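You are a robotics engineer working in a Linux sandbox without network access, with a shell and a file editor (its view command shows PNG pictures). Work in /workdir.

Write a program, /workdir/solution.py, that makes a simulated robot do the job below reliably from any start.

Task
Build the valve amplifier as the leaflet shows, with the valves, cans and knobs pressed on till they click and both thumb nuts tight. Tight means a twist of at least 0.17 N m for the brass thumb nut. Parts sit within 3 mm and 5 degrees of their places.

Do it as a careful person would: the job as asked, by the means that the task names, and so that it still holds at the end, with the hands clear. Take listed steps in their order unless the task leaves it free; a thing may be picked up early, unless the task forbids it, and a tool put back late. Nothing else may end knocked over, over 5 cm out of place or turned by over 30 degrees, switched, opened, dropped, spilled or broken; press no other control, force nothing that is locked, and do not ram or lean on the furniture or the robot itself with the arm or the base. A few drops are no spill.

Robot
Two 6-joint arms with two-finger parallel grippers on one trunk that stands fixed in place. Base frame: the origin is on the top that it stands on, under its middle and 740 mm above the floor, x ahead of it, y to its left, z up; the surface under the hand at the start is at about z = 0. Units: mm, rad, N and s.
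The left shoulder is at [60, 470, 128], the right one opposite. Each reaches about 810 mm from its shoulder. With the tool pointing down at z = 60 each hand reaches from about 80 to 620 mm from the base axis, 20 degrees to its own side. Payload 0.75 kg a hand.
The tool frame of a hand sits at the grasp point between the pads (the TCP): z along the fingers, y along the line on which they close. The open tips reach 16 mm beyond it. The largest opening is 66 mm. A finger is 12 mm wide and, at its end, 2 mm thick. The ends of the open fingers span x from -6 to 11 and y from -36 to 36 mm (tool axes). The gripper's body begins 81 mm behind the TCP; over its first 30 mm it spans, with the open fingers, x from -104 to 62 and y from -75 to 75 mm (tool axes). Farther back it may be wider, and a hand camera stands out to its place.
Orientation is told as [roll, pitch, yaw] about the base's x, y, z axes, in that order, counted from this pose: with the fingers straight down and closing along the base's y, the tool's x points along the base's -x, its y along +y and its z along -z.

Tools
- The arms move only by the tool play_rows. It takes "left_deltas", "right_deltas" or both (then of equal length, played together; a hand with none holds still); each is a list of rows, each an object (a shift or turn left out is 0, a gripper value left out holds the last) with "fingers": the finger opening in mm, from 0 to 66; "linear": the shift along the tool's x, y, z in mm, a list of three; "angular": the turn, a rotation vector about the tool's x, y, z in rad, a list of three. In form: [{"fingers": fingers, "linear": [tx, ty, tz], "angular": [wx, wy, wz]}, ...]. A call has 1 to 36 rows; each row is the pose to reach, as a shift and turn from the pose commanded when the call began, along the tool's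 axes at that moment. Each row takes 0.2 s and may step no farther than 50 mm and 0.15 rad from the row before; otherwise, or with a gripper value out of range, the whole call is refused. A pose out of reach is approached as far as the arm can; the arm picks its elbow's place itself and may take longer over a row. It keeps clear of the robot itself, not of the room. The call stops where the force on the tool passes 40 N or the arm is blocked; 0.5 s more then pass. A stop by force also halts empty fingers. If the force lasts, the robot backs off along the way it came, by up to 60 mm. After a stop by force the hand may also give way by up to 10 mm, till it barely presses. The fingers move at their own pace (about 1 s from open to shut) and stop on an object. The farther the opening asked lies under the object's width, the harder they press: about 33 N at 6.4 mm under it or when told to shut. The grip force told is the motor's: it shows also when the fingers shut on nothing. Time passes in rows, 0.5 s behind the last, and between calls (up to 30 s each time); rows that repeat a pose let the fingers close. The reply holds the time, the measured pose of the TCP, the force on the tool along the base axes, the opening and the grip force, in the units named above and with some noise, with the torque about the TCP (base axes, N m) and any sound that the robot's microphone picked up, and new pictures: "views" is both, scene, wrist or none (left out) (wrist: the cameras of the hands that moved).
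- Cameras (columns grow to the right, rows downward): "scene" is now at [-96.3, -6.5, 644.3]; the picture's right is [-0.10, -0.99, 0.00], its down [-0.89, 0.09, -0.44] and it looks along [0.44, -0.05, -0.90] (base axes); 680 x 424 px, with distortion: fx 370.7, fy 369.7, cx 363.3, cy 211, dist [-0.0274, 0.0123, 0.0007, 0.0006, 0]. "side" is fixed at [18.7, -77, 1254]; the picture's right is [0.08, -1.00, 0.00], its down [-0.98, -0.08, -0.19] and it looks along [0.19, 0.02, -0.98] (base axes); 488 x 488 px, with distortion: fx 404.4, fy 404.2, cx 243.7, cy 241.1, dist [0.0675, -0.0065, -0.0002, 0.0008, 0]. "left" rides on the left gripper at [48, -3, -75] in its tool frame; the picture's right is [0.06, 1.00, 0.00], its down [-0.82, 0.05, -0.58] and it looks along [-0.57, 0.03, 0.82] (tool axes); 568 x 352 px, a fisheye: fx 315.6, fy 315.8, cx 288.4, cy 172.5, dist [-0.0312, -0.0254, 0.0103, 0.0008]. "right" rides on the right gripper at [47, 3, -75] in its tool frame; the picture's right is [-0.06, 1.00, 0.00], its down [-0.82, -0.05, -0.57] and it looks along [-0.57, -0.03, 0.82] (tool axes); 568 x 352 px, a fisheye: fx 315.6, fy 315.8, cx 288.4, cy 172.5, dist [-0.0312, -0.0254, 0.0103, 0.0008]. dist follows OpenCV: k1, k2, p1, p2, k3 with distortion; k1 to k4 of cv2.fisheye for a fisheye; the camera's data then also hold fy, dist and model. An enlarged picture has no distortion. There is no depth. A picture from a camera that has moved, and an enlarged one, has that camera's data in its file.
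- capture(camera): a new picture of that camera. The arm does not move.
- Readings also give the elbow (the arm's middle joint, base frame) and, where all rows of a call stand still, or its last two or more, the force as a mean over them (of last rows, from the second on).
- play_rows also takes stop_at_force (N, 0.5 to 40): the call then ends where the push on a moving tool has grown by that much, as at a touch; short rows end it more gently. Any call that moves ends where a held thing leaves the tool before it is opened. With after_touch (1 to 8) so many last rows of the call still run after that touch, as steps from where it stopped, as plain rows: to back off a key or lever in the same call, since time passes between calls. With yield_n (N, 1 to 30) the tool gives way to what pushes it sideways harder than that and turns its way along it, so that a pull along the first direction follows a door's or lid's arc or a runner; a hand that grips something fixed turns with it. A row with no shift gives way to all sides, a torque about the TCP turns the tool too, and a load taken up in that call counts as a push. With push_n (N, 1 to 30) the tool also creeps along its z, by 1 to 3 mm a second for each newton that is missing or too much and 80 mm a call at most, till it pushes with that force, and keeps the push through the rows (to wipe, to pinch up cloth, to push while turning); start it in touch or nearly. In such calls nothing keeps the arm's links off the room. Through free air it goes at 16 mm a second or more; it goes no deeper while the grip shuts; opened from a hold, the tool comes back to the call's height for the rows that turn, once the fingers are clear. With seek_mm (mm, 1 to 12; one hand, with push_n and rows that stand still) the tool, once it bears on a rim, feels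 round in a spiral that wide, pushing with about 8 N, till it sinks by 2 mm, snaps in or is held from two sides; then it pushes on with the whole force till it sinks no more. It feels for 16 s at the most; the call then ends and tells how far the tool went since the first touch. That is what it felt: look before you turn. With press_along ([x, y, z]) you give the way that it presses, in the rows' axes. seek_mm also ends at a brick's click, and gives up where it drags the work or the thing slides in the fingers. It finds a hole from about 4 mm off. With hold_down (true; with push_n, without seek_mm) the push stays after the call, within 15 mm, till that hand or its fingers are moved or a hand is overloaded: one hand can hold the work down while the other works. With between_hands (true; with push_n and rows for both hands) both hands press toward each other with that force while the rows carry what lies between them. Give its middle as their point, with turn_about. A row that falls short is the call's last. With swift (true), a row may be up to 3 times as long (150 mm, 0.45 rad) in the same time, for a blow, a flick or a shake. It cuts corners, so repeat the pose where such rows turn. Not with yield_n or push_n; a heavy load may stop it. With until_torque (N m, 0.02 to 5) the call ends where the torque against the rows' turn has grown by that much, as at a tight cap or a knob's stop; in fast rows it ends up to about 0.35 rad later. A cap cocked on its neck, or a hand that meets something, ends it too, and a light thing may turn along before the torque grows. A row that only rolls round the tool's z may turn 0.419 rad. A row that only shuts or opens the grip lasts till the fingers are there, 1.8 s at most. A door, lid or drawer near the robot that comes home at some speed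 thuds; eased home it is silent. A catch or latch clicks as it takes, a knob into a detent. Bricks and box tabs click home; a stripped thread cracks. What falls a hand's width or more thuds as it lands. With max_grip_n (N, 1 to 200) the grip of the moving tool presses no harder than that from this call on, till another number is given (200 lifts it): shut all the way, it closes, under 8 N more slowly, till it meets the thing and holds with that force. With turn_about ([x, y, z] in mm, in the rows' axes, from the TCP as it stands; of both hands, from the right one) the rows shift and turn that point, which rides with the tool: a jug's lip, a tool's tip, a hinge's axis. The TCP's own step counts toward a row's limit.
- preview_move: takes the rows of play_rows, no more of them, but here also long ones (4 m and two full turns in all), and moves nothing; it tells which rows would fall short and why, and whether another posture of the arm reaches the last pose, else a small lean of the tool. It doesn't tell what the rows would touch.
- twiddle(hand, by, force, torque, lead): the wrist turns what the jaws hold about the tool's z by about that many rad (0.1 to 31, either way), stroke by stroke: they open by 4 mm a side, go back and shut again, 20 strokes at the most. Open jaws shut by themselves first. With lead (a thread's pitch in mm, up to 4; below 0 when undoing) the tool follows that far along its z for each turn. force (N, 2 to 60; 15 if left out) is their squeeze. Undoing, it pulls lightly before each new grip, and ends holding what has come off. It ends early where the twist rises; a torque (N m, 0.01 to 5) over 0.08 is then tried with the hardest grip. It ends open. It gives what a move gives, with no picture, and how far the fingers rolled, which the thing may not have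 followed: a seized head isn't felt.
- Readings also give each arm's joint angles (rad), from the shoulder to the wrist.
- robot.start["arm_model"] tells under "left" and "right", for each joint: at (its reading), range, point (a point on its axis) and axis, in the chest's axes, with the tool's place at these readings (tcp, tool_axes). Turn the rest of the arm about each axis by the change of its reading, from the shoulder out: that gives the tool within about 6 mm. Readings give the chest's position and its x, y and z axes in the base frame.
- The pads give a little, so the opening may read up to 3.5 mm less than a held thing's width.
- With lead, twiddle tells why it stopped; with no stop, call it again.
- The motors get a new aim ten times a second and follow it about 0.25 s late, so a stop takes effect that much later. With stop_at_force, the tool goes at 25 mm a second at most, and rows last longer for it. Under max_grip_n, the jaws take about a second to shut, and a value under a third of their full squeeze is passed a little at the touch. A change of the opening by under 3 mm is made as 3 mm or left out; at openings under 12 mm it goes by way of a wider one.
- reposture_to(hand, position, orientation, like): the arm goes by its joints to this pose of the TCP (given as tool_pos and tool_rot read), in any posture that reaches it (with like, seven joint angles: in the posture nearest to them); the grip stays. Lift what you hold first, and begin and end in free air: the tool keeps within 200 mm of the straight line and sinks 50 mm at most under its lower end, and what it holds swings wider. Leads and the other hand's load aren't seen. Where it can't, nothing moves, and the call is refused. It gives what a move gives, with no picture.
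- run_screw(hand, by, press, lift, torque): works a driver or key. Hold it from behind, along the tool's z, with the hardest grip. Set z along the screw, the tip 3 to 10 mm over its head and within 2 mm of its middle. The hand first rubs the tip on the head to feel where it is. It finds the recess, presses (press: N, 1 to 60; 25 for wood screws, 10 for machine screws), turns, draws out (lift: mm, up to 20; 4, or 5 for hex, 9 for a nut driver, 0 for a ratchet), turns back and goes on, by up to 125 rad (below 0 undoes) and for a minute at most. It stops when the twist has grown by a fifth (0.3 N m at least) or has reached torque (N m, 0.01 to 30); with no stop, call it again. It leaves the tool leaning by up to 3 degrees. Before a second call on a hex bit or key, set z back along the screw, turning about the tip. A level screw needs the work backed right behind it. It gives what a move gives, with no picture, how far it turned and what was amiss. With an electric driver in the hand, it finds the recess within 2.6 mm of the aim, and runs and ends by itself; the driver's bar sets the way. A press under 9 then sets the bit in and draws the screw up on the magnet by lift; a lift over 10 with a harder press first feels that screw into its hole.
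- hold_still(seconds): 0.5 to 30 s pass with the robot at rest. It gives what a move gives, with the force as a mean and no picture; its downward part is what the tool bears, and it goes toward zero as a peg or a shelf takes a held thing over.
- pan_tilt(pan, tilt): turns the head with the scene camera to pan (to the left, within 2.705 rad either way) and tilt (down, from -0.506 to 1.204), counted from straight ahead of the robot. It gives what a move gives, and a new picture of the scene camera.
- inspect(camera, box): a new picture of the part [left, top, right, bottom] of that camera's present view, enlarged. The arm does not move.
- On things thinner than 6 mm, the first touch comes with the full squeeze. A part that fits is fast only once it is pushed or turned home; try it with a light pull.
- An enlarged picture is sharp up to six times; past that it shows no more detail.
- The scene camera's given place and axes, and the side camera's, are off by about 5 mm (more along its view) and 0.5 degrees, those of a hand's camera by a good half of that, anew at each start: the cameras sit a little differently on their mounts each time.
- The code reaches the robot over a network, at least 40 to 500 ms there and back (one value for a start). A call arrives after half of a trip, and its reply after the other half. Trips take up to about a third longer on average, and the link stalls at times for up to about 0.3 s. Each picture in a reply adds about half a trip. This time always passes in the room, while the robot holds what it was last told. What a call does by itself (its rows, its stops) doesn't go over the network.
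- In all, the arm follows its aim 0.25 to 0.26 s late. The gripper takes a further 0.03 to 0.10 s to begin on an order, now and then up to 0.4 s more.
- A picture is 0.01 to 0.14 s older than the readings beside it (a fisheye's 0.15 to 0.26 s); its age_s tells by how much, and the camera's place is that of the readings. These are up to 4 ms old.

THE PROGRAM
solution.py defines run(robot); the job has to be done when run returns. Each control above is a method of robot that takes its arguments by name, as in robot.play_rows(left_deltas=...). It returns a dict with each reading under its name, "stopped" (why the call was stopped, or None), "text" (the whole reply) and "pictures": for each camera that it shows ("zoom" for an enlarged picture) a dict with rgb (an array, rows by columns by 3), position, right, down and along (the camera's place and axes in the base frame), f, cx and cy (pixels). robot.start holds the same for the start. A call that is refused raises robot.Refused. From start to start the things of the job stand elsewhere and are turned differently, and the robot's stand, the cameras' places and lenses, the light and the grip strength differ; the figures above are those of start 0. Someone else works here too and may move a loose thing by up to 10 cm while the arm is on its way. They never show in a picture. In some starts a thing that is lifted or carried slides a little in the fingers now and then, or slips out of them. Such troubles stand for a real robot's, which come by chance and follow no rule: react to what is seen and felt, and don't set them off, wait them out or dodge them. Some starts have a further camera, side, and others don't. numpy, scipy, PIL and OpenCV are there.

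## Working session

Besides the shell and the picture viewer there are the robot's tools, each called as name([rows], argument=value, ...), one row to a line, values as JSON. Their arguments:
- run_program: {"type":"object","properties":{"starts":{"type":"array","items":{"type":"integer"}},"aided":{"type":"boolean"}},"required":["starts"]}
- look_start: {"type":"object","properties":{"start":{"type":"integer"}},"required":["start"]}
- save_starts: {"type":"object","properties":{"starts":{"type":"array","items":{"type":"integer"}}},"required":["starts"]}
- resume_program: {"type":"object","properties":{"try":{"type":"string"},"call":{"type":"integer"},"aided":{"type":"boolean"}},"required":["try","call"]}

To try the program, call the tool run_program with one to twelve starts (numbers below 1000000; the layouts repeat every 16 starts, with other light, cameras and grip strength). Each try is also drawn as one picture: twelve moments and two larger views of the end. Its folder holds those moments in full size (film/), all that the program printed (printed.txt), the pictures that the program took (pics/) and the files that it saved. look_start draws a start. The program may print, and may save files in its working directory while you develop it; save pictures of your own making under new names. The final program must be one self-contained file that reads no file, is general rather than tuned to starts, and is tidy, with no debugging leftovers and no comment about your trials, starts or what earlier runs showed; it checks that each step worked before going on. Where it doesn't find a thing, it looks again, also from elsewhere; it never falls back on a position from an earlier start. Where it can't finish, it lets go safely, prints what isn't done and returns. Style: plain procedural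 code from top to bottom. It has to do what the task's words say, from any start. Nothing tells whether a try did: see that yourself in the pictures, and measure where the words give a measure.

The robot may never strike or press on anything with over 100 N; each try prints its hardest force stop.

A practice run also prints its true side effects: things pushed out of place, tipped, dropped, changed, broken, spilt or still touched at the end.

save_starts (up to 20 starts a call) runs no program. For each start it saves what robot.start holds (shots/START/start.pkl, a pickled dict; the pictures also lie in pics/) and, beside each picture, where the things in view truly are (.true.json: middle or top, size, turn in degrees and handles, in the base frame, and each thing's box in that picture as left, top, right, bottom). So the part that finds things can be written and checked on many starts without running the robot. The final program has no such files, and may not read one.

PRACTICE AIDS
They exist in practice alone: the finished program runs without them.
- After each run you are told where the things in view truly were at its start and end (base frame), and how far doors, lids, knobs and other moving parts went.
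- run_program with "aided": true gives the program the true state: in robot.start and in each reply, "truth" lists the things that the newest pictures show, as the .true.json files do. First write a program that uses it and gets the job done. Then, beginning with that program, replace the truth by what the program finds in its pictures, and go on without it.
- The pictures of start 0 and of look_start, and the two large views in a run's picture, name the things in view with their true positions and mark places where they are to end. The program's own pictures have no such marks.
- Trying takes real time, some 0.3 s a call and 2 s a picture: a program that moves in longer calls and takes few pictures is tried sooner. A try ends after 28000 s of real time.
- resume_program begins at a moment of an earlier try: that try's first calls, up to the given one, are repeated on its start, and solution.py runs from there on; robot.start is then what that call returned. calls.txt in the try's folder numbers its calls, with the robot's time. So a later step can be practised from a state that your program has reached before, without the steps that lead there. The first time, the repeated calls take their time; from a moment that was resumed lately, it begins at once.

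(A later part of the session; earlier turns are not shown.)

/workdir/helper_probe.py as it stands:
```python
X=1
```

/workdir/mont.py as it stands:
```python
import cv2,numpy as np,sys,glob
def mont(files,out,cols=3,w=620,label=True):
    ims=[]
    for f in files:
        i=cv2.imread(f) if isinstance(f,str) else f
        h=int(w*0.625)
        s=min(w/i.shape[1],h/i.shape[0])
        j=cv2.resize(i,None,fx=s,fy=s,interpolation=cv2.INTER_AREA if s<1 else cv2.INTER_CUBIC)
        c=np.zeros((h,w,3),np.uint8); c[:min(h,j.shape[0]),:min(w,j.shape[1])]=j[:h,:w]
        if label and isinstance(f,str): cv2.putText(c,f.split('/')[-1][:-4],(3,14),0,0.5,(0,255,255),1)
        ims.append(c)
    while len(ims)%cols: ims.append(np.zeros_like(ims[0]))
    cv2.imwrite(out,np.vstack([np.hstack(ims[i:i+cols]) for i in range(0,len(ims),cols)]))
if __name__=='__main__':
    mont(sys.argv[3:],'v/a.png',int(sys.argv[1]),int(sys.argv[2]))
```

```bash
cd /workdir; d=$(ls -d runs/* | tail -1); ls $d $d/pics; cat $d/printed.txt | cut -c1-600
```

```text
runs/004_start1:
calls.txt
film
film.png
pics
printed.txt
saved.txt
solution.py

runs/004_start1/pics:
000_left.json
000_left.png
000_right.json
000_right.png
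000_scene.json
000_scene.png
000_side.json
000_side.png
001_right.json
001_right.png
051_right.json
051_right.png
051_scene.json
051_scene.png
052_right.json
052_right.png
052_scene.json
052_scene.png
053_right.json
053_right.png
053_scene.json
053_scene.png
054_right.json
054_right.png
054_scene.json
054_scene.png
055_right.json
055_right.png
055_scene.json
055_scene.png
056_right.json
056_right.png
056_scene.json
056_scene.png
057_right.json
057_right.png
057_scene.json
057_scene.png
058_right.json
058_right.png
058_scene.json
058_scene.png
059_zoom.json
059_zoom.png
060_zoom.json
060_zoom.png
061_zoom.json
061_zoom.png
/workdir/runs/004_start1 ['.link', 'solution.py', 'printed.txt', 'pics'] True 2
7 1.20 2.1 cmd [ 290. -150.  230.] err [ 0.4 -3.1  0.6] [-0.9  0.1 -0.1] F [-2.2, -2.2, -0.7] None
clock: 2.1
left_tool_pos: [396.9, 470.4, 297.2]
left_tool_rot: [-0.002, 0.01, 0.0]
left_contact_force: [0.6, 1.2, 1.0]
left_wrist_torque: [-0.02, 0.05, 0.01]
left_gripper_width: 66.1
left_gripper_force: 0.0
left_joint angles: [-0.002, -0.042, 0.0, 1.389, 0.002, 1.806, -0.002]
left_elbow: [107.1, 470.0, 430.0]
right_tool_pos: [290.4, -153.1, 230.6]
right_tool_rot: [-0.016, 0.002, -0.002]
right_contact_force: [-2.2, -2.2, -0.7]
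right_wrist_torque: [-0.17, 0.09, 0.02]
right_gripper_width: 66.1
right_gripper_force: 0.0
right_joint angles: [0.946, 0.119, 0.0, 1.414, -0.007, 1.623, 0.946]
right_elbow: [114.8, -393.0, 418.8]
right joints allow a turn about the tool's z of: [2.094, -4.014]
chest position: [0.0, -0.2, 128.0]
chest axes: [[1.0, 0.0, 0.0], [0.0, 1.0, 0.0], [0.0, 0.0, 1.0]]
head pan, tilt: [0.016, 1.108]
1 0.26 3.1 cmd [ 291. -150.  230.] err [-0.5 -1.6  0.4] [-0.8  0.  -0.1] F [-1.4, -2.7, -1.2] None
1 0.24 4.1 cmd [ 292. -150.  230.] err [-1.  -0.9 -0.7] [-0.8  0.  -0.1] F [-2.3, -2.9, -0.5] None
1 0.24 5.0 cmd [ 293. -150.  230.] err [-1.1 -0.3  0.1] [-0.7 -0.1 -0.1] F [-3.4, -3.4, -2.4] None
1 0.25 5.9 cmd [ 294. -150.  230.] err [-1. -1.  0.] [-0.6 -0.1 -0.1] F [-1.3, -1.9, -1.3] None
1 0.42 6.9 cmd [ 295. -150.  230.] err [-0.9 -1.4 -0.1] [-0.6 -0.1 -0.1] F [-1.9, -0.8, 0.2] None
1 0.25 7.8 cmd [ 296. -150.  230.] err [-1.4 -1.2 -1.1] [-0.7  0.  -0.1] F [-3.2, -2.7, -1.8] None
1 0.26 8.8 cmd [ 295. -150.  230.] err [ 0.  -0.9 -0.8] [-0.7 -0.1 -0.1] F [-1.6, -3.6, -2.3] None
1 0.24 9.7 cmd [ 294. -150.  230.] err [ 1.  -0.8 -0.7] [-0.7 -0.1 -0.1] F [-0.7, -1.3, -0.9] None
1 0.23 10.6 cmd [ 293. -150.  230.] err [ 1.7 -0.4 -0.7] [-0.6 -0.1 -0.1] F [0.8, 0.7, 1.1] None
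1 0.23 11.6 cmd [ 292. -150.  230.] err [ 1.6  0.3 -0.9] [-0.6 -0.1 -0.1] F [0.6, 1.2, 1.7] None
1 0.42 12.5 cmd [ 291. -150.  230.] err [ 1.7  0.3 -2.1] [-0.8  0.  -0.1] F [1.7, 2.7, 1.5] None
1 0.23 13.5 cmd [ 290. -150.  230.] err [ 1.9  0.9 -2.2] [-0.8  0.  -0.1] F [1.7, 2.0, 1.8] None
1 0.24 14.4 cmd [ 289. -150.  230.] err [ 2.3  0.6 -3.4] [-1.   0.1 -0.1] F [3.4, 2.0, 3.3] None
1 0.23 15.3 cmd [ 288. -150.  230.] err [ 2.2  0.6 -4.9] [-1.1  0.2 -0.1] F [2.3, 2.4, 1.8] None
1 0.23 16.3 cmd [ 288. -149.  230.] err [ 1.6 -0.3 -5.2] [-1.1  0.3 -0.1] F [-0.4, 0.8, -0.6] None
1 0.24 17.2 cmd [ 288. -148.  230.] err [ 1.1 -0.9 -5.2] [-1.1  0.2  0. ] F [-0.3, 0.2, -0.7] None
1 0.40 18.2 cmd [ 288. -147.  230.] err [ 0.8 -1.4 -4.9] [-1.1  0.2  0. ] F [-0.9, -1.3, -0.8] None
1 0.21 19.1 cmd [ 288. -146.  230.] err [ 0.5 -2.  -4.7] [-1.1  0.2  0. ] F [-1.7, -2.8, -1.4] None
1 0.22 20.1 cmd [ 288. -145.  230.] err [ 0.3 -1.5 -2.9] [-0.8  0.   0. ] F [-1.9, -3.9, -1.6] None
1 0.22 21.0 cmd [ 288. -144.  230.] err [ 0.8 -2.1 -2. ] [-0.6 -0.1 -0. ] F [-1.3, -3.4, -2.2] None
1 0.21 21.9 cmd [ 288. -145.  230.] err [ 0.8 -1.  -1.9] [-0.6 -0.1 -0. ] F [-1.5, -2.4, -0.8] None
1 0.22 22.9 cmd [ 288. -146.  230.] err [ 0.9  0.1 -1.8] [-0.6 -0.1 -0. ] F [-1.3, -1.2, -1.4] None
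1 0.37 23.8 cmd [ 288. -147.  230.] err [ 0.9  1.2 -1.8] [-0.6 -0.1 -0. ] F [0.2, 0.6, 0.4] None
1 0.22 24.8 cmd [ 288. -148.  230.] err [ 0.8  2.1 -1.9] [-0.6 -0.1 -0. ] F [0.5, 1.3, 0.6] None
1 0.24 25.7 cmd [ 288. -149.  230.] err [ 0.8  1.7 -3.4] [-0.9  0.1 -0.1] F [0.9, 2.8, 1.1] None
1 0.22 26.6 cmd [ 288. -150.  230.] err [ 1.   1.8 -4.6] [-1.   0.2 -0.1] F [1.7, 2.6, 1.4] None
1 0.22 27.6 cmd [ 288. -151.  230.] err [ 1.1  1.7 -5.7] [-1.2  0.3 -0.1] F [2.5, 3.5, 2.1] None
1 0.22 28.5 cmd [ 288. -152.  230.] err [ 1.   2.5 -5.8] [-1.2  0.3 -0.1] F [1.3, 3.8, 1.3] None
1 0.42 29.5 cmd [ 288. -152.  231.] err [ 1.1  2.4 -6.8] [-1.2  0.3 -0.1] F [1.0, 1.8, 1.7] None
1 0.29 30.4 cmd [ 288. -152.  232.] err [ 1.2  2.2 -7.8] [-1.2  0.3 -0.1] F [0.9, 2.3, -0.5] None
1 0.29 31.4 cmd [ 288. -152.  233.] err [ 1.4  2.  -8.6] [-1.3  0.3 -0.1] F [0.1, 0.5, -1.0] None
1 0.28 32.3 cmd [ 288. -152.  234.] err [ 1.4  1.9 -9.4] [-1.3  0.3 -0.1] F [0.1, 0.0, -2.4] None
1 0.29 33.2 cmd [ 288. -152.  235.] err [  0.9   1.2 -10.3] [-1.4  0.5 -0.1] F [-1.5, -1.4, -3.1] None
1 0.30 34.2 cmd [ 288. -152.  236.] err [  0.6   1.1 -10. ] [-1.5  0.5 -0.1] F [-1.0, -1.1, -2.4] None
1 0.40 35.1 cmd [ 288. -152.  235.] err [ 0.7  1.1 -8.6] [-1.4  0.5 -0.1] F [-0.3, 0.5, -2.7] None
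1 0.23 36.1 cmd [ 288. -152.  234.] err [ 0.5  1.  -7.4] [-1.4  0.5 -0.1] F [0.4, 0.1, -0.2] None
1 0.22 37.0 cmd [ 288. -152.  233.] err [ 0.5  1.  -6.3] [-1.4  0.4 -0.1] F [1.4, 2.5, 1.1] None
1 0.23 38.0 cmd [ 288. -152.  232.] err [ 1.3  1.9 -5.6] [-1.1  0.3 -0.1] F [1.1, 2.4, 2.0] None
1 0.23 38.9 cmd [ 288. -152.  231.] err [ 1.4  2.1 -5. ] [-1.1  0.2 -0.1] F [2.0, 3.0, 1.8] None
1 0.23 39.8 cmd [ 288. -152.  230.] err [ 1.4  1.8 -4.9] [-1.1  0.2 -0.1] F [2.0, 2.2, 1.3] None
1 0.40 40.8 cmd [ 288. -152.  229.] err [ 1.6  2.  -4.4] [-1.   0.2 -0.1] F [1.6, 2.1, 1.6] None
1 0.25 41.7 cmd [ 288. -152.  228.] err [ 1.4  1.4 -5.3] [-1.2  0.3 -0.1] F [1.2, 4.3, 2.8] None
2 1.10 42.9 cmd [ 290. -150.  170.] err [0.3 0.2 3.3] [-0.2 -0.4 -0.1] F [0.2, 0.5, 1.6] None
7 1.44 45.2 cmd [ 290. -150.  170.] err [ 0.  -0.2  0. ] [-0.1 -0.4 -0.5] F [1.4, 1.4, 0.7] None
[0.951, 0.129, 0.0, 1.604, -0.007, 1.408, 0.159]
7 1.41 47.6 cmd [ 290. -150.  170.] err [ 0.1 -0.4 -0.3] [-0.2 -0.4 -0.1] F [-0.3, -0.4, 0.8] None
[0.949, 0.129, 0.0, 1.604, -0.007, 1.408, -0.648]
7 1.67 50.0 cmd [ 290. -150.  170.] err [ 0.2 -0.4 -0.4] [-0.2 -0.4 -0.2] F [-1.5, -1.7, 0.8] None
[0.949, 0.129, 0.0, 1.604, -0.007, 1.408, -1.445]
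10 1.57 53.0 cmd [ 290. -150.  170.] err [ 0.3 -0.6 -0.4] [-0.3 -0.4  0.2] F [-1.2, -2.7, -0.7] None
[0.951, 0.131, 0.0, 1.602, -0.009, 1.41, -0.251]
10 1.66 56.0 cmd [ 290. -150.  170.] err [ 0.5 -0.6 -0.4] [-0.4 -0.4  0.3] F [-1.2, -2.9, -1.1] None
[0.949, 0.131, 0.0, 1.602, -0.009, 1.41, 0.946]
7 1.52 58.4 cmd [ 290. -150.  170.] err [ 0.5 -0.6 -0.4] [-0.4 -0.4  0.2] F [-0.5, -1.5, 0.0] None
[0.949, 0.131, 0.0, 1.602, -0.009, 1.41, 1.747]
7 1.58 60.9 cmd [ 290. -150.  170.] err [ 0.2 -0.4 -0.5] [-0.4 -0.3 -0.1] F [-1.5, -2.0, -1.1] None
[0.951, 0.131, 0.0, 1.6, -0.009, 1.412, 2.552]
2.40 times; it has an f, cx and cy of its own {'position': array([ 293.4, -102.3,  244.3]), 'right': array([ 1. , -0.1,  0. ]), 'down': array([-0.1, -0.8,  0.6]), 'along': array([-0. , -0.6, -0.8]), 'f': 756.7, 'cx': 297.6, 'cy': 588.3, 'age_s': 0.238, 'rgb': (568, 568, 3)}
0.42 times; it has an f, cx and cy of its own {'position': array([ 293.4, -102.3,  244.4]), 'right': array([ 1. , -0.1,  0. ]), 'down': array([-0.1, -0.8,  0.6]), 'along': array([-0. , -0.6, -0.8]), 'f': 132.4, 'cx': 283.8, 'cy': 283.8, 'age_s': 0.233, 'rgb': (568, 568, 3)}
1.64 times; it has an f, cx and cy of its own {'position': array([ 293.4, -102.3,  244.4]), 'right': array([ 1. , -0.1,  0. ]), 'down': array([-0.1, -0.8,  0.6]), 'along': array([-0. , -0.6, -0.8]), 'f': 516.4, 'cx': 293.3, 'cy': 335.3, 'age_s': 0.228, 'rgb': (568, 568, 3)}
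{'stopped': None, 'text': 'right hand would fall short: row 1 (row 1: the arm is stretched; short by 171.0 mm and 0.0 rad; no clear posture reaches the last pose from here)', 'right hand would fall short': 'row 1 (row 1: the arm is stretched; short by 171.0 mm and 0.0 rad; no clear posture reaches the last pose from here)', 'pictures': {}}
```

```bash
cd /workdir; d=runs/004_start1/pics; python3 mont.py 3 640 $d/001_right.png $d/051_right.png $d/051_scene.png $d/053_right.png $d/053_scene.png $d/054_scene.png $d/058_right.png $d/058_scene.png $d/059_zoom.png $d/060_zoom.png $d/061_zoom.png $d/052_right.png
```

```text
(no output)
```

View /workdir/v/a.png

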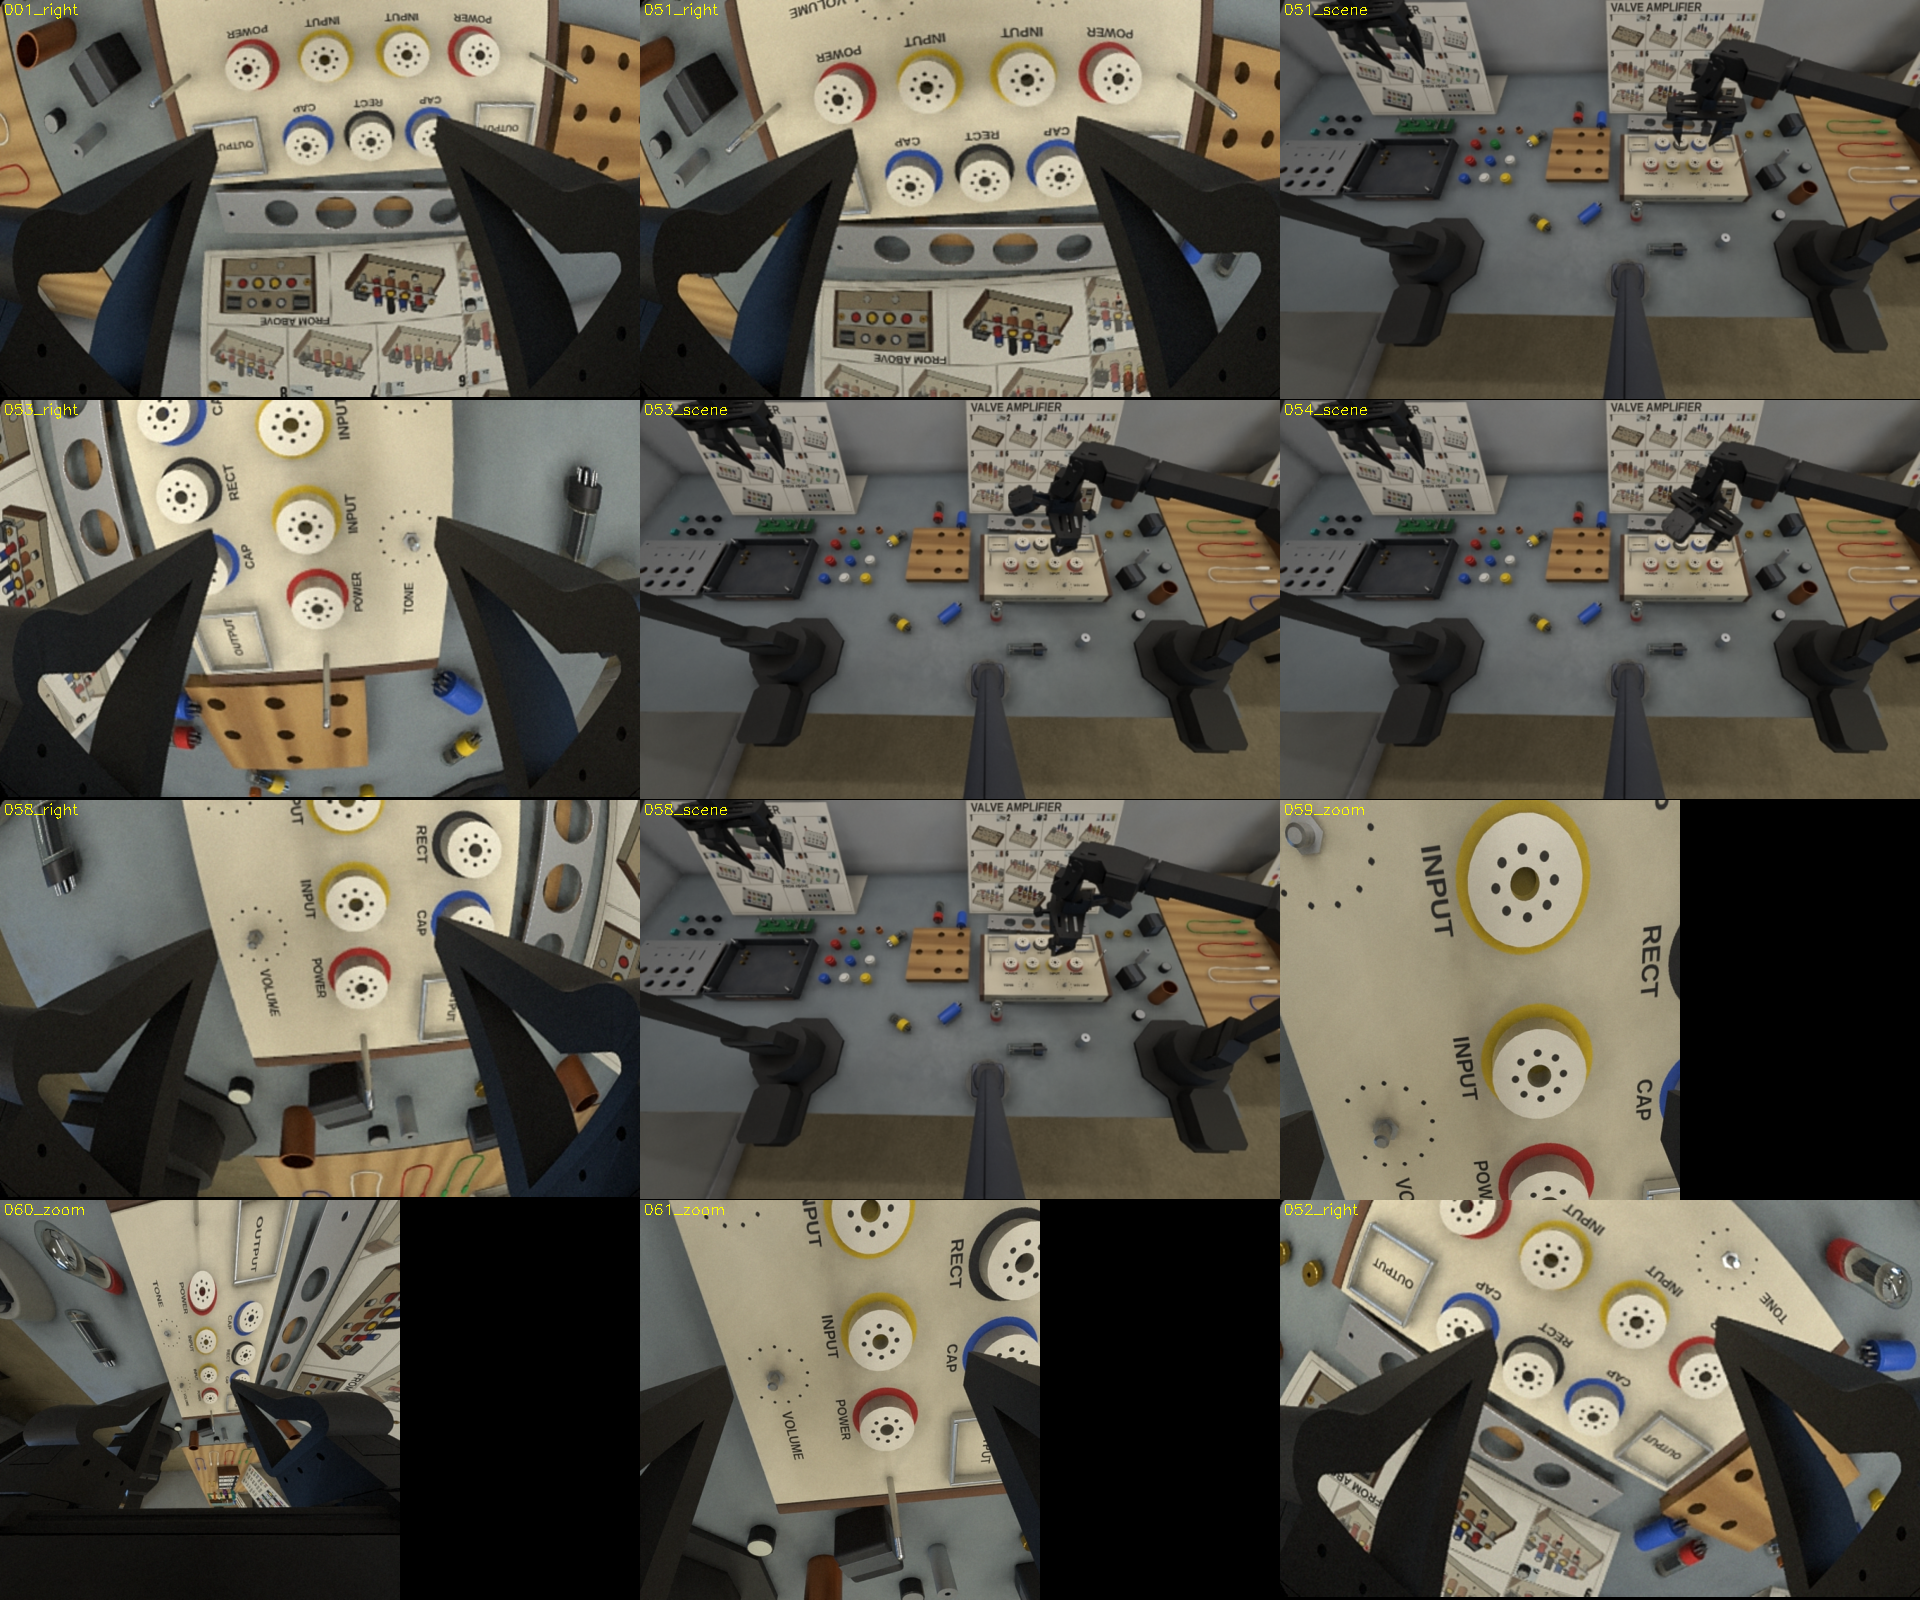

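```bash
cd /workdir; rm helper_probe.py; python3 - <<'E'
import json,glob,pickle,numpy as np
for s in range(16):
    seen={}
    for f in glob.glob(f'shots/{s}/pics/*.true.json'):
        for t in json.load(open(f))['things']:
            seen[(t['name'],tuple(t['centre']))]=t
    st=pickle.load(open(f'shots/{s}/start.pkl','rb'))
    out=[]
    for (n,c),t in sorted(seen.items()):
        dl=np.hypot(c[0]-60,c[1]-470); dr=np.hypot(c[0]-60,c[1]+470)
        nm={'amplifier chassis':'CH','valve guard':'G','output transformer':'T','valve shield':'sh','guard spacer':'sp','rectifier valve':'R','capacitor can':'C','input valve':'I','power valve':'P','brass thumb nut':'n'}.get(n,n)
        ex=f" y{t['yaw']:.0f}" if nm in('CH','G') else (f" t{t['tilt']}" if nm in 'RCIP' and abs(t['tilt']-91)>2 or (nm not in 'RCIP' and t['tilt']) else '')
        out.append(f"{nm}({c[0]:.0f},{c[1]:.0f}{ex}|{'L%.0f'%dl if dl<dr else 'R%.0f'%dr})")
    print(s,list(st['pictures']),st['left_tool_pos'],st['right_tool_pos'],'\n   ',' '.join(out))
    for (n,c),t in seen.items():
        if 'knob' in n: print(t)
E
```

```text
0 ['scene', 'right', 'left', 'side'] [395.7, 470.4, 204.4] [281.5, -310.4, 349.7] 
    CH(247,-153 y-178|R368) n(230,-340|R214) C(451,79|L553) C(468,303|L441) sp(311,-477|R251) sp(361,-287|R352) I(142,108|L371) I(222,6|L491) T(507,-389|R454) T(615,-508|R556) P(252,139|L383) P(351,22|L534) R(208,152|L351) G(478,-101 y-93|R558) sh(189,-411|R142) sh(345,-376|R300)
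1 ['scene', 'right', 'left', 'side'] [396.7, 470.5, 297.3] [329.6, -402.4, 302.6] 
    CH(315,-150 y-90|R409) n(447,-375|R398) C(179,96|L392) C(488,82 t99|L578) sp(99,-230|R243) sp(354,-446|R295) I(148,227|L258) I(425,280|L411) T(283,-392|R236) T(470,-503|R411) P(169,-22 t0|R461) P(530,159|L564) R(80,-95|R376) G(479,-157 y-94|R523) sh(229,-459|R169) sh(583,-433|R524)
2 ['scene', 'right', 'left', 'side'] [340.4, 99.0, 230.6] [324.4, -142.0, 231.0] 
    CH(329,-108 y-92|R451) n(51,-332|R138) C(105,128|L345) C(506,143|L553) sp(124,-214|R264) sp(180,-102|R387) I(475,351|L432) I(495,234|L495) T(484,-315|R451) T(544,-443|R485) P(191,280|L231) P(497,172 t0|L529) R(328,325|L305) G(478,-100 y-90|R558) sh(315,-485|R255) sh(356,-365|R314)
3 ['scene', 'right', 'left', 'side'] [289.4, 14.5, 229.0] [421.9, -410.4, 253.0] 
    CH(315,-100 y-90|R449) n(507,-436|R448) C(162,102|L382) C(541,198 t0|L553) sp(251,-417|R198) sp(321,-458|R261) I(96,-55|R417) I(491,170|L525) T(109,-330|R148) T(439,-367|R393) P(371,324|L344) P(482,328|L445) R(491,108|L563) G(478,-100 y-90|R558) sh(335,-346|R302) sh(594,-382|R541)
4 ['scene', 'right', 'left', 'side'] [395.2, 470.0, 204.1] [282.5, -430.3, 324.7] 
    CH(197,-178 y-180|R323) n(552,-432|R493) C(302,312|L289) C(571,185|L585) sp(296,-444|R237) sp(450,-318|R419) I(155,232|L256) I(222,182|L330) T(204,-474|R144) T(472,-394|R419) P(112,-5|R468) P(358,37|L526) R(201,12|L479) G(456,-125 y-89|R525) sh(195,-383|R161) sh(400,-489|R341)
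5 ['scene', 'right', 'left', 'side'] [288.2, 37.3, 273.0] [288.3, -302.9, 348.8] 
    CH(210,-101 y-91|R398) n(346,-181|R407) C(117,171|L304) C(426,325|L394) sp(140,-325|R166) sp(268,-506|R211) I(248,327|L236) I(365,344|L330) T(516,-438|R457) T(626,-389|R572) P(217,129|L375) P(554,221|L553) R(483,144 t0|L534) G(457,-76 y-95|R559) sh(325,-391|R277) sh(394,-426|R337)
6 ['scene', 'right', 'left', 'side'] [290.2, 8.6, 229.4] [306.1, -285.3, 302.0] 
    CH(315,-100 y-90|R449) n(618,-407|R562) C(213,263|L257) C(372,128 t0|L463) sp(397,-431|R339) sp(455,-423|R398) I(113,93|L381) I(508,296|L481) T(469,-341|R429) T(492,-492|R433) P(194,146|L351) P(565,150|L598) R(376,327|L347) G(475,-70 y-89|R576) sh(299,-424|R243) sh(326,-352|R291)
7 ['scene', 'right', 'left', 'side'] [346.3, 76.2, 230.1] [320.4, -152.2, 283.0] 
    CH(315,-100 y-90|R449) n(360,-348|R324) C(231,194 t99|L325) C(508,206|L520) sp(146,-140|R341) sp(508,-324|R471) I(299,345|L270) I(623,185|L631) T(433,-419|R376) T(598,-372|R547) P(126,5|L470) P(219,112 t98|L392) R(407,312|L381) G(464,-96 y-91|R551) sh(319,-434|R261) sh(578,-461|R518)
8 ['scene', 'right', 'left', 'side'] [342.8, 91.0, 230.2] [299.2, -190.5, 287.2] 
    CH(315,-100 y-90|R449) n(367,-436|R309) C(116,52|L422) C(558,180|L576) sp(217,-399|R172) sp(491,-342|R450) I(192,230|L274) I(420,350|L379) T(472,-418|R415) T(473,-508|R415) P(231,129|L381) P(302,186 t0|L373) R(228,326|L221) G(483,-70 y-90|R582) sh(307,-434|R250) sh(574,-379|R522)
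9 ['scene', 'right', 'left', 'side'] [289.1, 23.7, 230.7] [395.9, -470.4, 225.7] 
    CH(295,-129 y89|R414) n(145,-334|R160) C(504,307|L473) C(509,235|L507) sp(338,-422|R282) sp(418,-444|R359) I(246,142|L377) I(527,172|L554) T(271,-398|R223) T(654,-369|R603) P(138,13|L464) P(170,259|L238) R(484,115|L553) G(473,-103 y-88|R553) sh(190,-457|R131) sh(490,-390|R437)
10 ['scene', 'right', 'left', 'side'] [351.2, 49.9, 230.0] [305.4, -179.0, 281.6] 
    CH(313,-98 y-86|R450) n(96,-311|R163) C(232,292|L248) C(496,277|L477) sp(165,-347|R162) sp(192,-429|R138) I(439,195 t0|L468) I(593,235|L583) T(301,-380|R257) T(437,-341|R398) P(210,163|L342) P(497,136|L550) R(401,332|L368) G(479,-99 y-89|R560) sh(262,-471|R202) sh(587,-457|R527)
11 ['scene', 'right', 'left', 'side'] [319.8, 153.0, 231.6] [312.0, -169.2, 274.8] 
    CH(320,-95 y-86|R456) n(363,-528|R309) C(365,131 t0|L456) C(503,106|L573) sp(68,-297|R173) sp(143,-122|R358) I(181,263|L240) I(522,203|L534) T(334,-375|R290) T(505,-473|R445) P(192,191|L309) P(523,259|L509) R(436,308|L409) G(480,-114 y-90|R551) sh(239,-358|R211) sh(534,-362|R486)
12 ['scene', 'right', 'left', 'side'] [343.2, 90.1, 230.4] [420.6, -312.4, 231.4] 
    CH(315,-100 y-90|R449) n(343,-376|R298) C(121,-16|R458) C(230,131|L379) sp(157,-300|R196) sp(499,-349|R455) I(148,194|L290) I(290,340|L264) T(445,-507|R387) T(473,-415|R417) P(420,312|L393) P(534,151|L571) R(495,270|L479) G(483,-131 y-93|R542) sh(305,-455|R245) sh(396,-384|R347)
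13 ['scene', 'right', 'left', 'side'] [288.7, 28.2, 229.9] [312.2, -317.3, 310.2] 
    CH(247,-119 y-88|R398) n(207,-387|R169) C(229,335|L216) C(440,100|L530) sp(199,-442|R142) sp(381,-306|R360) I(489,172|L522) I(510,253|L500) T(397,-411|R342) T(539,-362|R491) P(120,264|L215) P(329,320|L308) R(69,102|L368) G(398,-104 y-89|R498) sh(322,-391|R274) sh(357,-491|R298)
14 ['scene', 'right', 'left', 'side'] [349.5, 60.6, 229.8] [361.3, -210.7, 231.4] 
    CH(315,-100 y-90|R449) n(390,-384|R341) C(374,198 t0|L415) C(508,204|L521) sp(204,-409|R156) sp(338,-325|R314) I(500,336|L460) I(614,191|L620) T(139,-276|R209) T(316,-435|R258) P(200,159|L341) P(226,330|L217) R(515,103 t61|L585) G(478,-100 y-90|R558) sh(444,-317|R413) sh(583,-430|R525)
15 ['scene', 'right', 'left', 'side'] [349.3, 62.2, 229.3] [280.3, -216.3, 301.3] 
    CH(315,-100 y-90|R449) n(398,-481|R338) C(207,251|L264) C(535,160|L567) sp(174,-116|R372) sp(306,-477|R246) I(110,45|L428) I(456,82|L554) T(488,-362|R441) T(601,-417|R544) P(501,245 t97|L495) P(539,306|L506) R(350,326|L324) G(481,-113 y-89|R552) sh(391,-322|R363) sh(529,-483|R469)
```

```bash
cd /workdir; cat > dv.py <<'E'
"""development helpers"""
import cv2, json, glob, numpy as np
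from scipy.spatial.transform import Rotation as Rot
np.set_printoptions(precision=2,suppress=True,linewidth=200)
def load(png):
    p=json.load(open(png[:-4]+'.json'))
    for k in ('position','right','down','along','dist'):
        if k in p: p[k]=np.array(p[k],float)
    p['rgb']=cv2.imread(png)[:,:,::-1].copy()
    return p
def cam_pose(p):
    R=np.array([p['right'],p['down'],p['along']]).T
    u,_,v=np.linalg.svd(R)
    return u@v,p['position']
def to_px(p,v):
    v=np.asarray(v,float)
    x,y=v[...,0]/v[...,2],v[...,1]/v[...,2]
    if p.get('model')=='fisheye':
        r=np.hypot(v[...,0],v[...,1])+1e-9; t=np.arctan2(r,v[...,2]); k=p['dist']
        d=t*(1+k[0]*t**2+k[1]*t**4+k[2]*t**6+k[3]*t**8)
        x,y=v[...,0]/r*d,v[...,1]/r*d
    elif 'dist' in p:
        k=p['dist']; r2=x*x+y*y; g=1+k[0]*r2+k[1]*r2**2+k[4]*r2**3
        x,y=x*g+2*k[2]*x*y+k[3]*(r2+2*x*x),y*g+k[2]*(r2+2*y*y)+2*k[3]*x*y
    return np.stack([p['f']*x+p['cx'],p.get('fy',p['f'])*y+p['cy']],-1)
def proj(p,P,pose=None):
    R,t=pose or cam_pose(p)
    return to_px(p,(np.asarray(P,float)-t)@R)
def save(name,rgb,s=1):
    if s!=1: rgb=cv2.resize(rgb,None,fx=s,fy=s,interpolation=cv2.INTER_CUBIC)
    cv2.imwrite('/workdir/v/'+name+'.png',np.ascontiguousarray(rgb[...,::-1]) if rgb.ndim==3 else rgb)
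E
python3 - <<'E'
from dv import *
s=4
X,Y=np.meshgrid(np.arange(-180,180,1/s),-np.arange(-110,110,1/s))
outs=[]
for z in (36,):
    out=np.zeros(X.shape+(3,),np.uint8)
    for i in (2,3,4,5):
        p=load(f'runs/003_start1/pics/00{i}_zoom.png')
        uv=proj(p,np.stack([315+Y,-150-X,np.full_like(X,z)],-1)).astype(np.float32)
        im=cv2.remap(p['rgb'],uv[...,0],uv[...,1],cv2.INTER_LINEAR)
        m=im.sum(-1)>0; out[m]=im[m]
    for x in range(-180,180,20):
        cv2.line(out,((x+180)*s,0),((x+180)*s,2000),(0,255,0),1); cv2.putText(out,str(x),((x+180)*s,12),0,.4,(255,0,0))
    for y in range(-100,110,20):
        cv2.line(out,(0,(110-y)*s),(2000,(110-y)*s),(0,255,0),1); cv2.putText(out,str(y),(0,(110-y)*s),0,.4,(255,0,0))
    outs.append(out)
save('a',np.vstack(outs))
E
```

```text
(no output)
```

View /workdir/v/a.png

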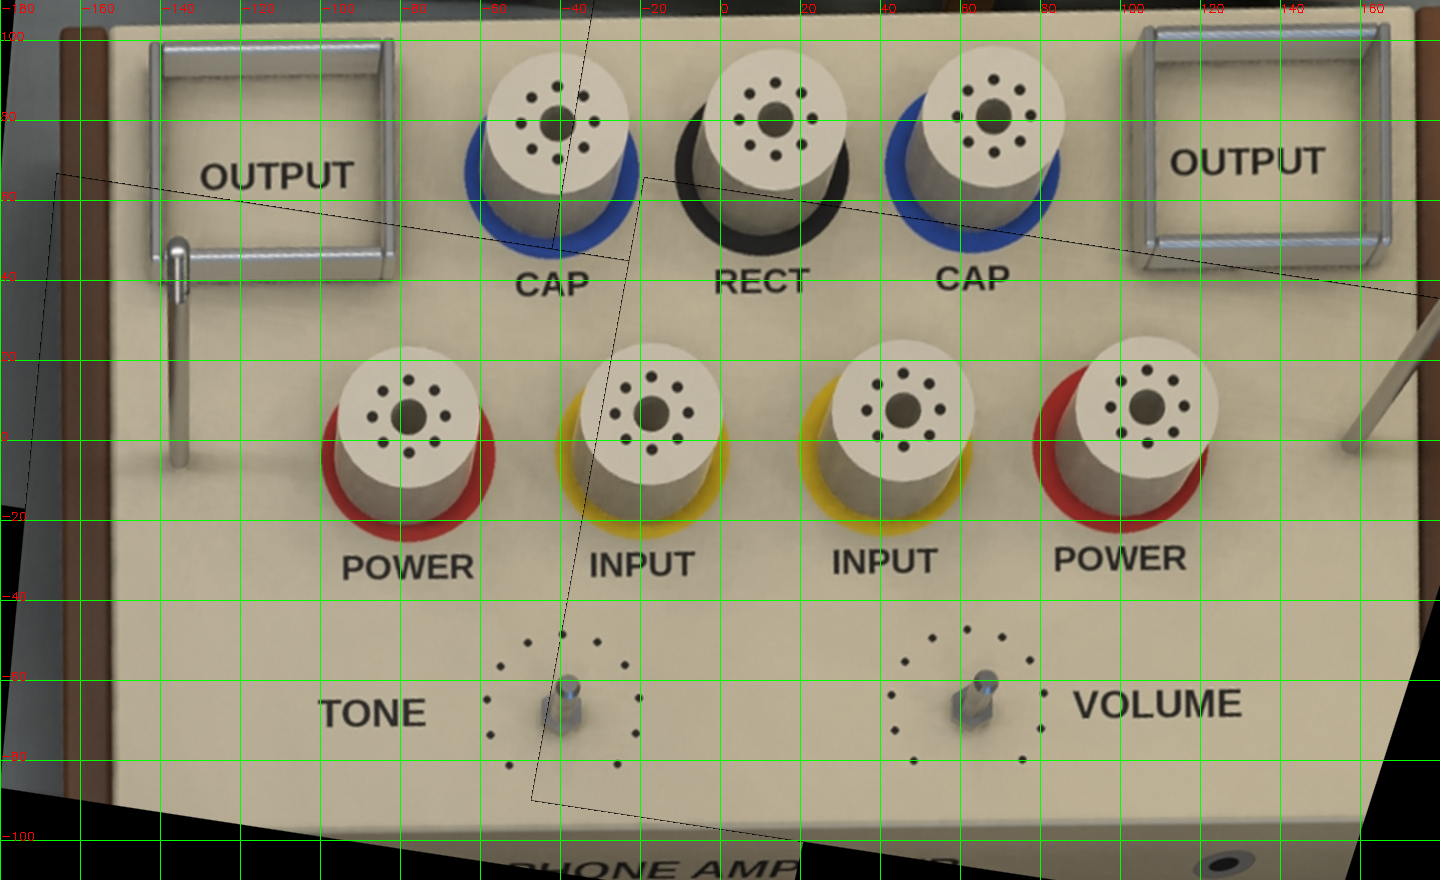

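```bash
cd /workdir; cat > exp.py <<'E'
"""experiment helpers"""
import numpy as np, pickle, json, time, cv2
from scipy.spatial.transform import Rotation as Rot
from dv import proj
R0=np.diag([-1.,1,-1])
def rz(a): return Rot.from_rotvec([0,0,a]).as_matrix()
def ry(a): return Rot.from_rotvec([0,a,0]).as_matrix()
def rx(a): return Rot.from_rotvec([a,0,0]).as_matrix()
def pose(r,h):
    return np.array(r[h+'_tool_pos']), Rot.from_euler('xyz',r[h+'_tool_rot']).as_matrix()@R0
class X:
    def __init__(s,robot):
        s.robot=robot; s.r=robot.start; s.cmd={h:list(pose(s.r,h)) for h in('left','right')}; s.log=[]; s.quiet=False
    def call(s,name,**k):
        r=getattr(s.robot,name)(**k)
        if 'clock' in r: s.r=r
        s.log.append((name,{a:b for a,b in k.items() if 'deltas' not in a},{h:[c.copy() for c in s.cmd[h]] for h in s.cmd},r))
        return r
    def go(s,h,p,R=None,n=None,hold=0,fingers=None,**k):
        c=s.cmd[h]; R=c[1] if R is None else R
        d=c[1].T@(np.array(p,float)-c[0]); w=Rot.from_matrix(c[1].T@R).as_rotvec()
        n=n or int(max(np.linalg.norm(d)/35,np.linalg.norm(w)/0.13))+1
        rows=[{'linear':list(d*min(1,(i+1)/n)),'angular':list(w*min(1,(i+1)/n))} for i in range(n+hold)]
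        if fingers is not None:
            for q in rows: q['fingers']=fingers
        c[0]=np.array(p,float); c[1]=R
        r=s.call('play_rows',**{h+'_deltas':rows},**k)
        q,Q=pose(r,h)
        if not s.quiet: print(n,r['clock'],'cmd',c[0],'err',q-c[0],np.degrees(Rot.from_matrix(Q@R.T).as_rotvec()),'F',r[h+'_contact_force'],r['stopped'])
        return r
    def zoom(s,cam,P,half,p=None):
        p=p or s.r['pictures'][cam]
        u,v=proj(p,P); H,W=p['rgb'].shape[:2]; hv=half if cam!='scene' else half*H/W
        return s.call('inspect',camera=cam,box=[int(max(0,u-half)),int(max(0,v-hv)),int(min(W,u+half)),int(min(H,v+hv))])
    def dump(s): pickle.dump(s.log,open('log.pkl','wb'))
E
cat > solution.py <<'E'
import sys; sys.path.insert(0,'/workdir')
from exp import *
def run(robot):
    x=X(robot)
    ch=robot.start['truth'][0]; c=np.array(ch['centre']); c[2]=0
    x.go('left',[300,470,300],R0)
    r=x.call('pan_tilt',pan=-0.2,tilt=1.1)
    x.go('right',[200,-500,300],R0)
    for d in ([50,110,40],[50,0,40],[50,-110,40],[-50,110,40],[-50,0,40],[-50,-110,40]):
        x.zoom('scene',c+d,45,r['pictures']['scene'])
    for d,yaw in (([0,0,220],0),([0,0,220],1.5),([0,0,220],3),([0,0,220],1.5),([0,0,220],0),([0,0,220],-1.5),([0,80,200],-1.5),([0,-80,200],-1.5),([0,-80,200],0),([0,-80,180],1.5),([-50,0,180],1.5),([50,0,180],1.5),([50,0,180],0),([-50,0,180],0),([-50,80,180],0),([-50,-80,180],0)):
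        x.go('right',c+d,rz(yaw)@R0,hold=2,views='wrist')
        x.call('inspect',camera='right',box=[164,0,404,200])
    x.go('right',c+[0,0,200],R0,hold=2,views='wrist')
    for d in ([3,0,0],[3,0,0],[3,0,0],[-3,0,0],[-3,0,0],[-3,0,0],[0,3,0],[0,3,0],[0,3,0],[0,-3,0],[0,-3,0],[0,-3,0],[0,0,-8],[0,0,-8],[0,0,-8],[0,0,8],[0,0,8],[0,0,8]):
        x.go('right',x.cmd['right'][0]+d,R0,hold=1,views='wrist')
    t=time.time()
    r=x.call('reposture_to',hand='right',position=list(c+[0,0,210.]),orientation=[0,0,0],like=x.r['right_joint angles']); print(r['text'],time.time()-t)
    x.dump()
E
```

```text
(no output)
```

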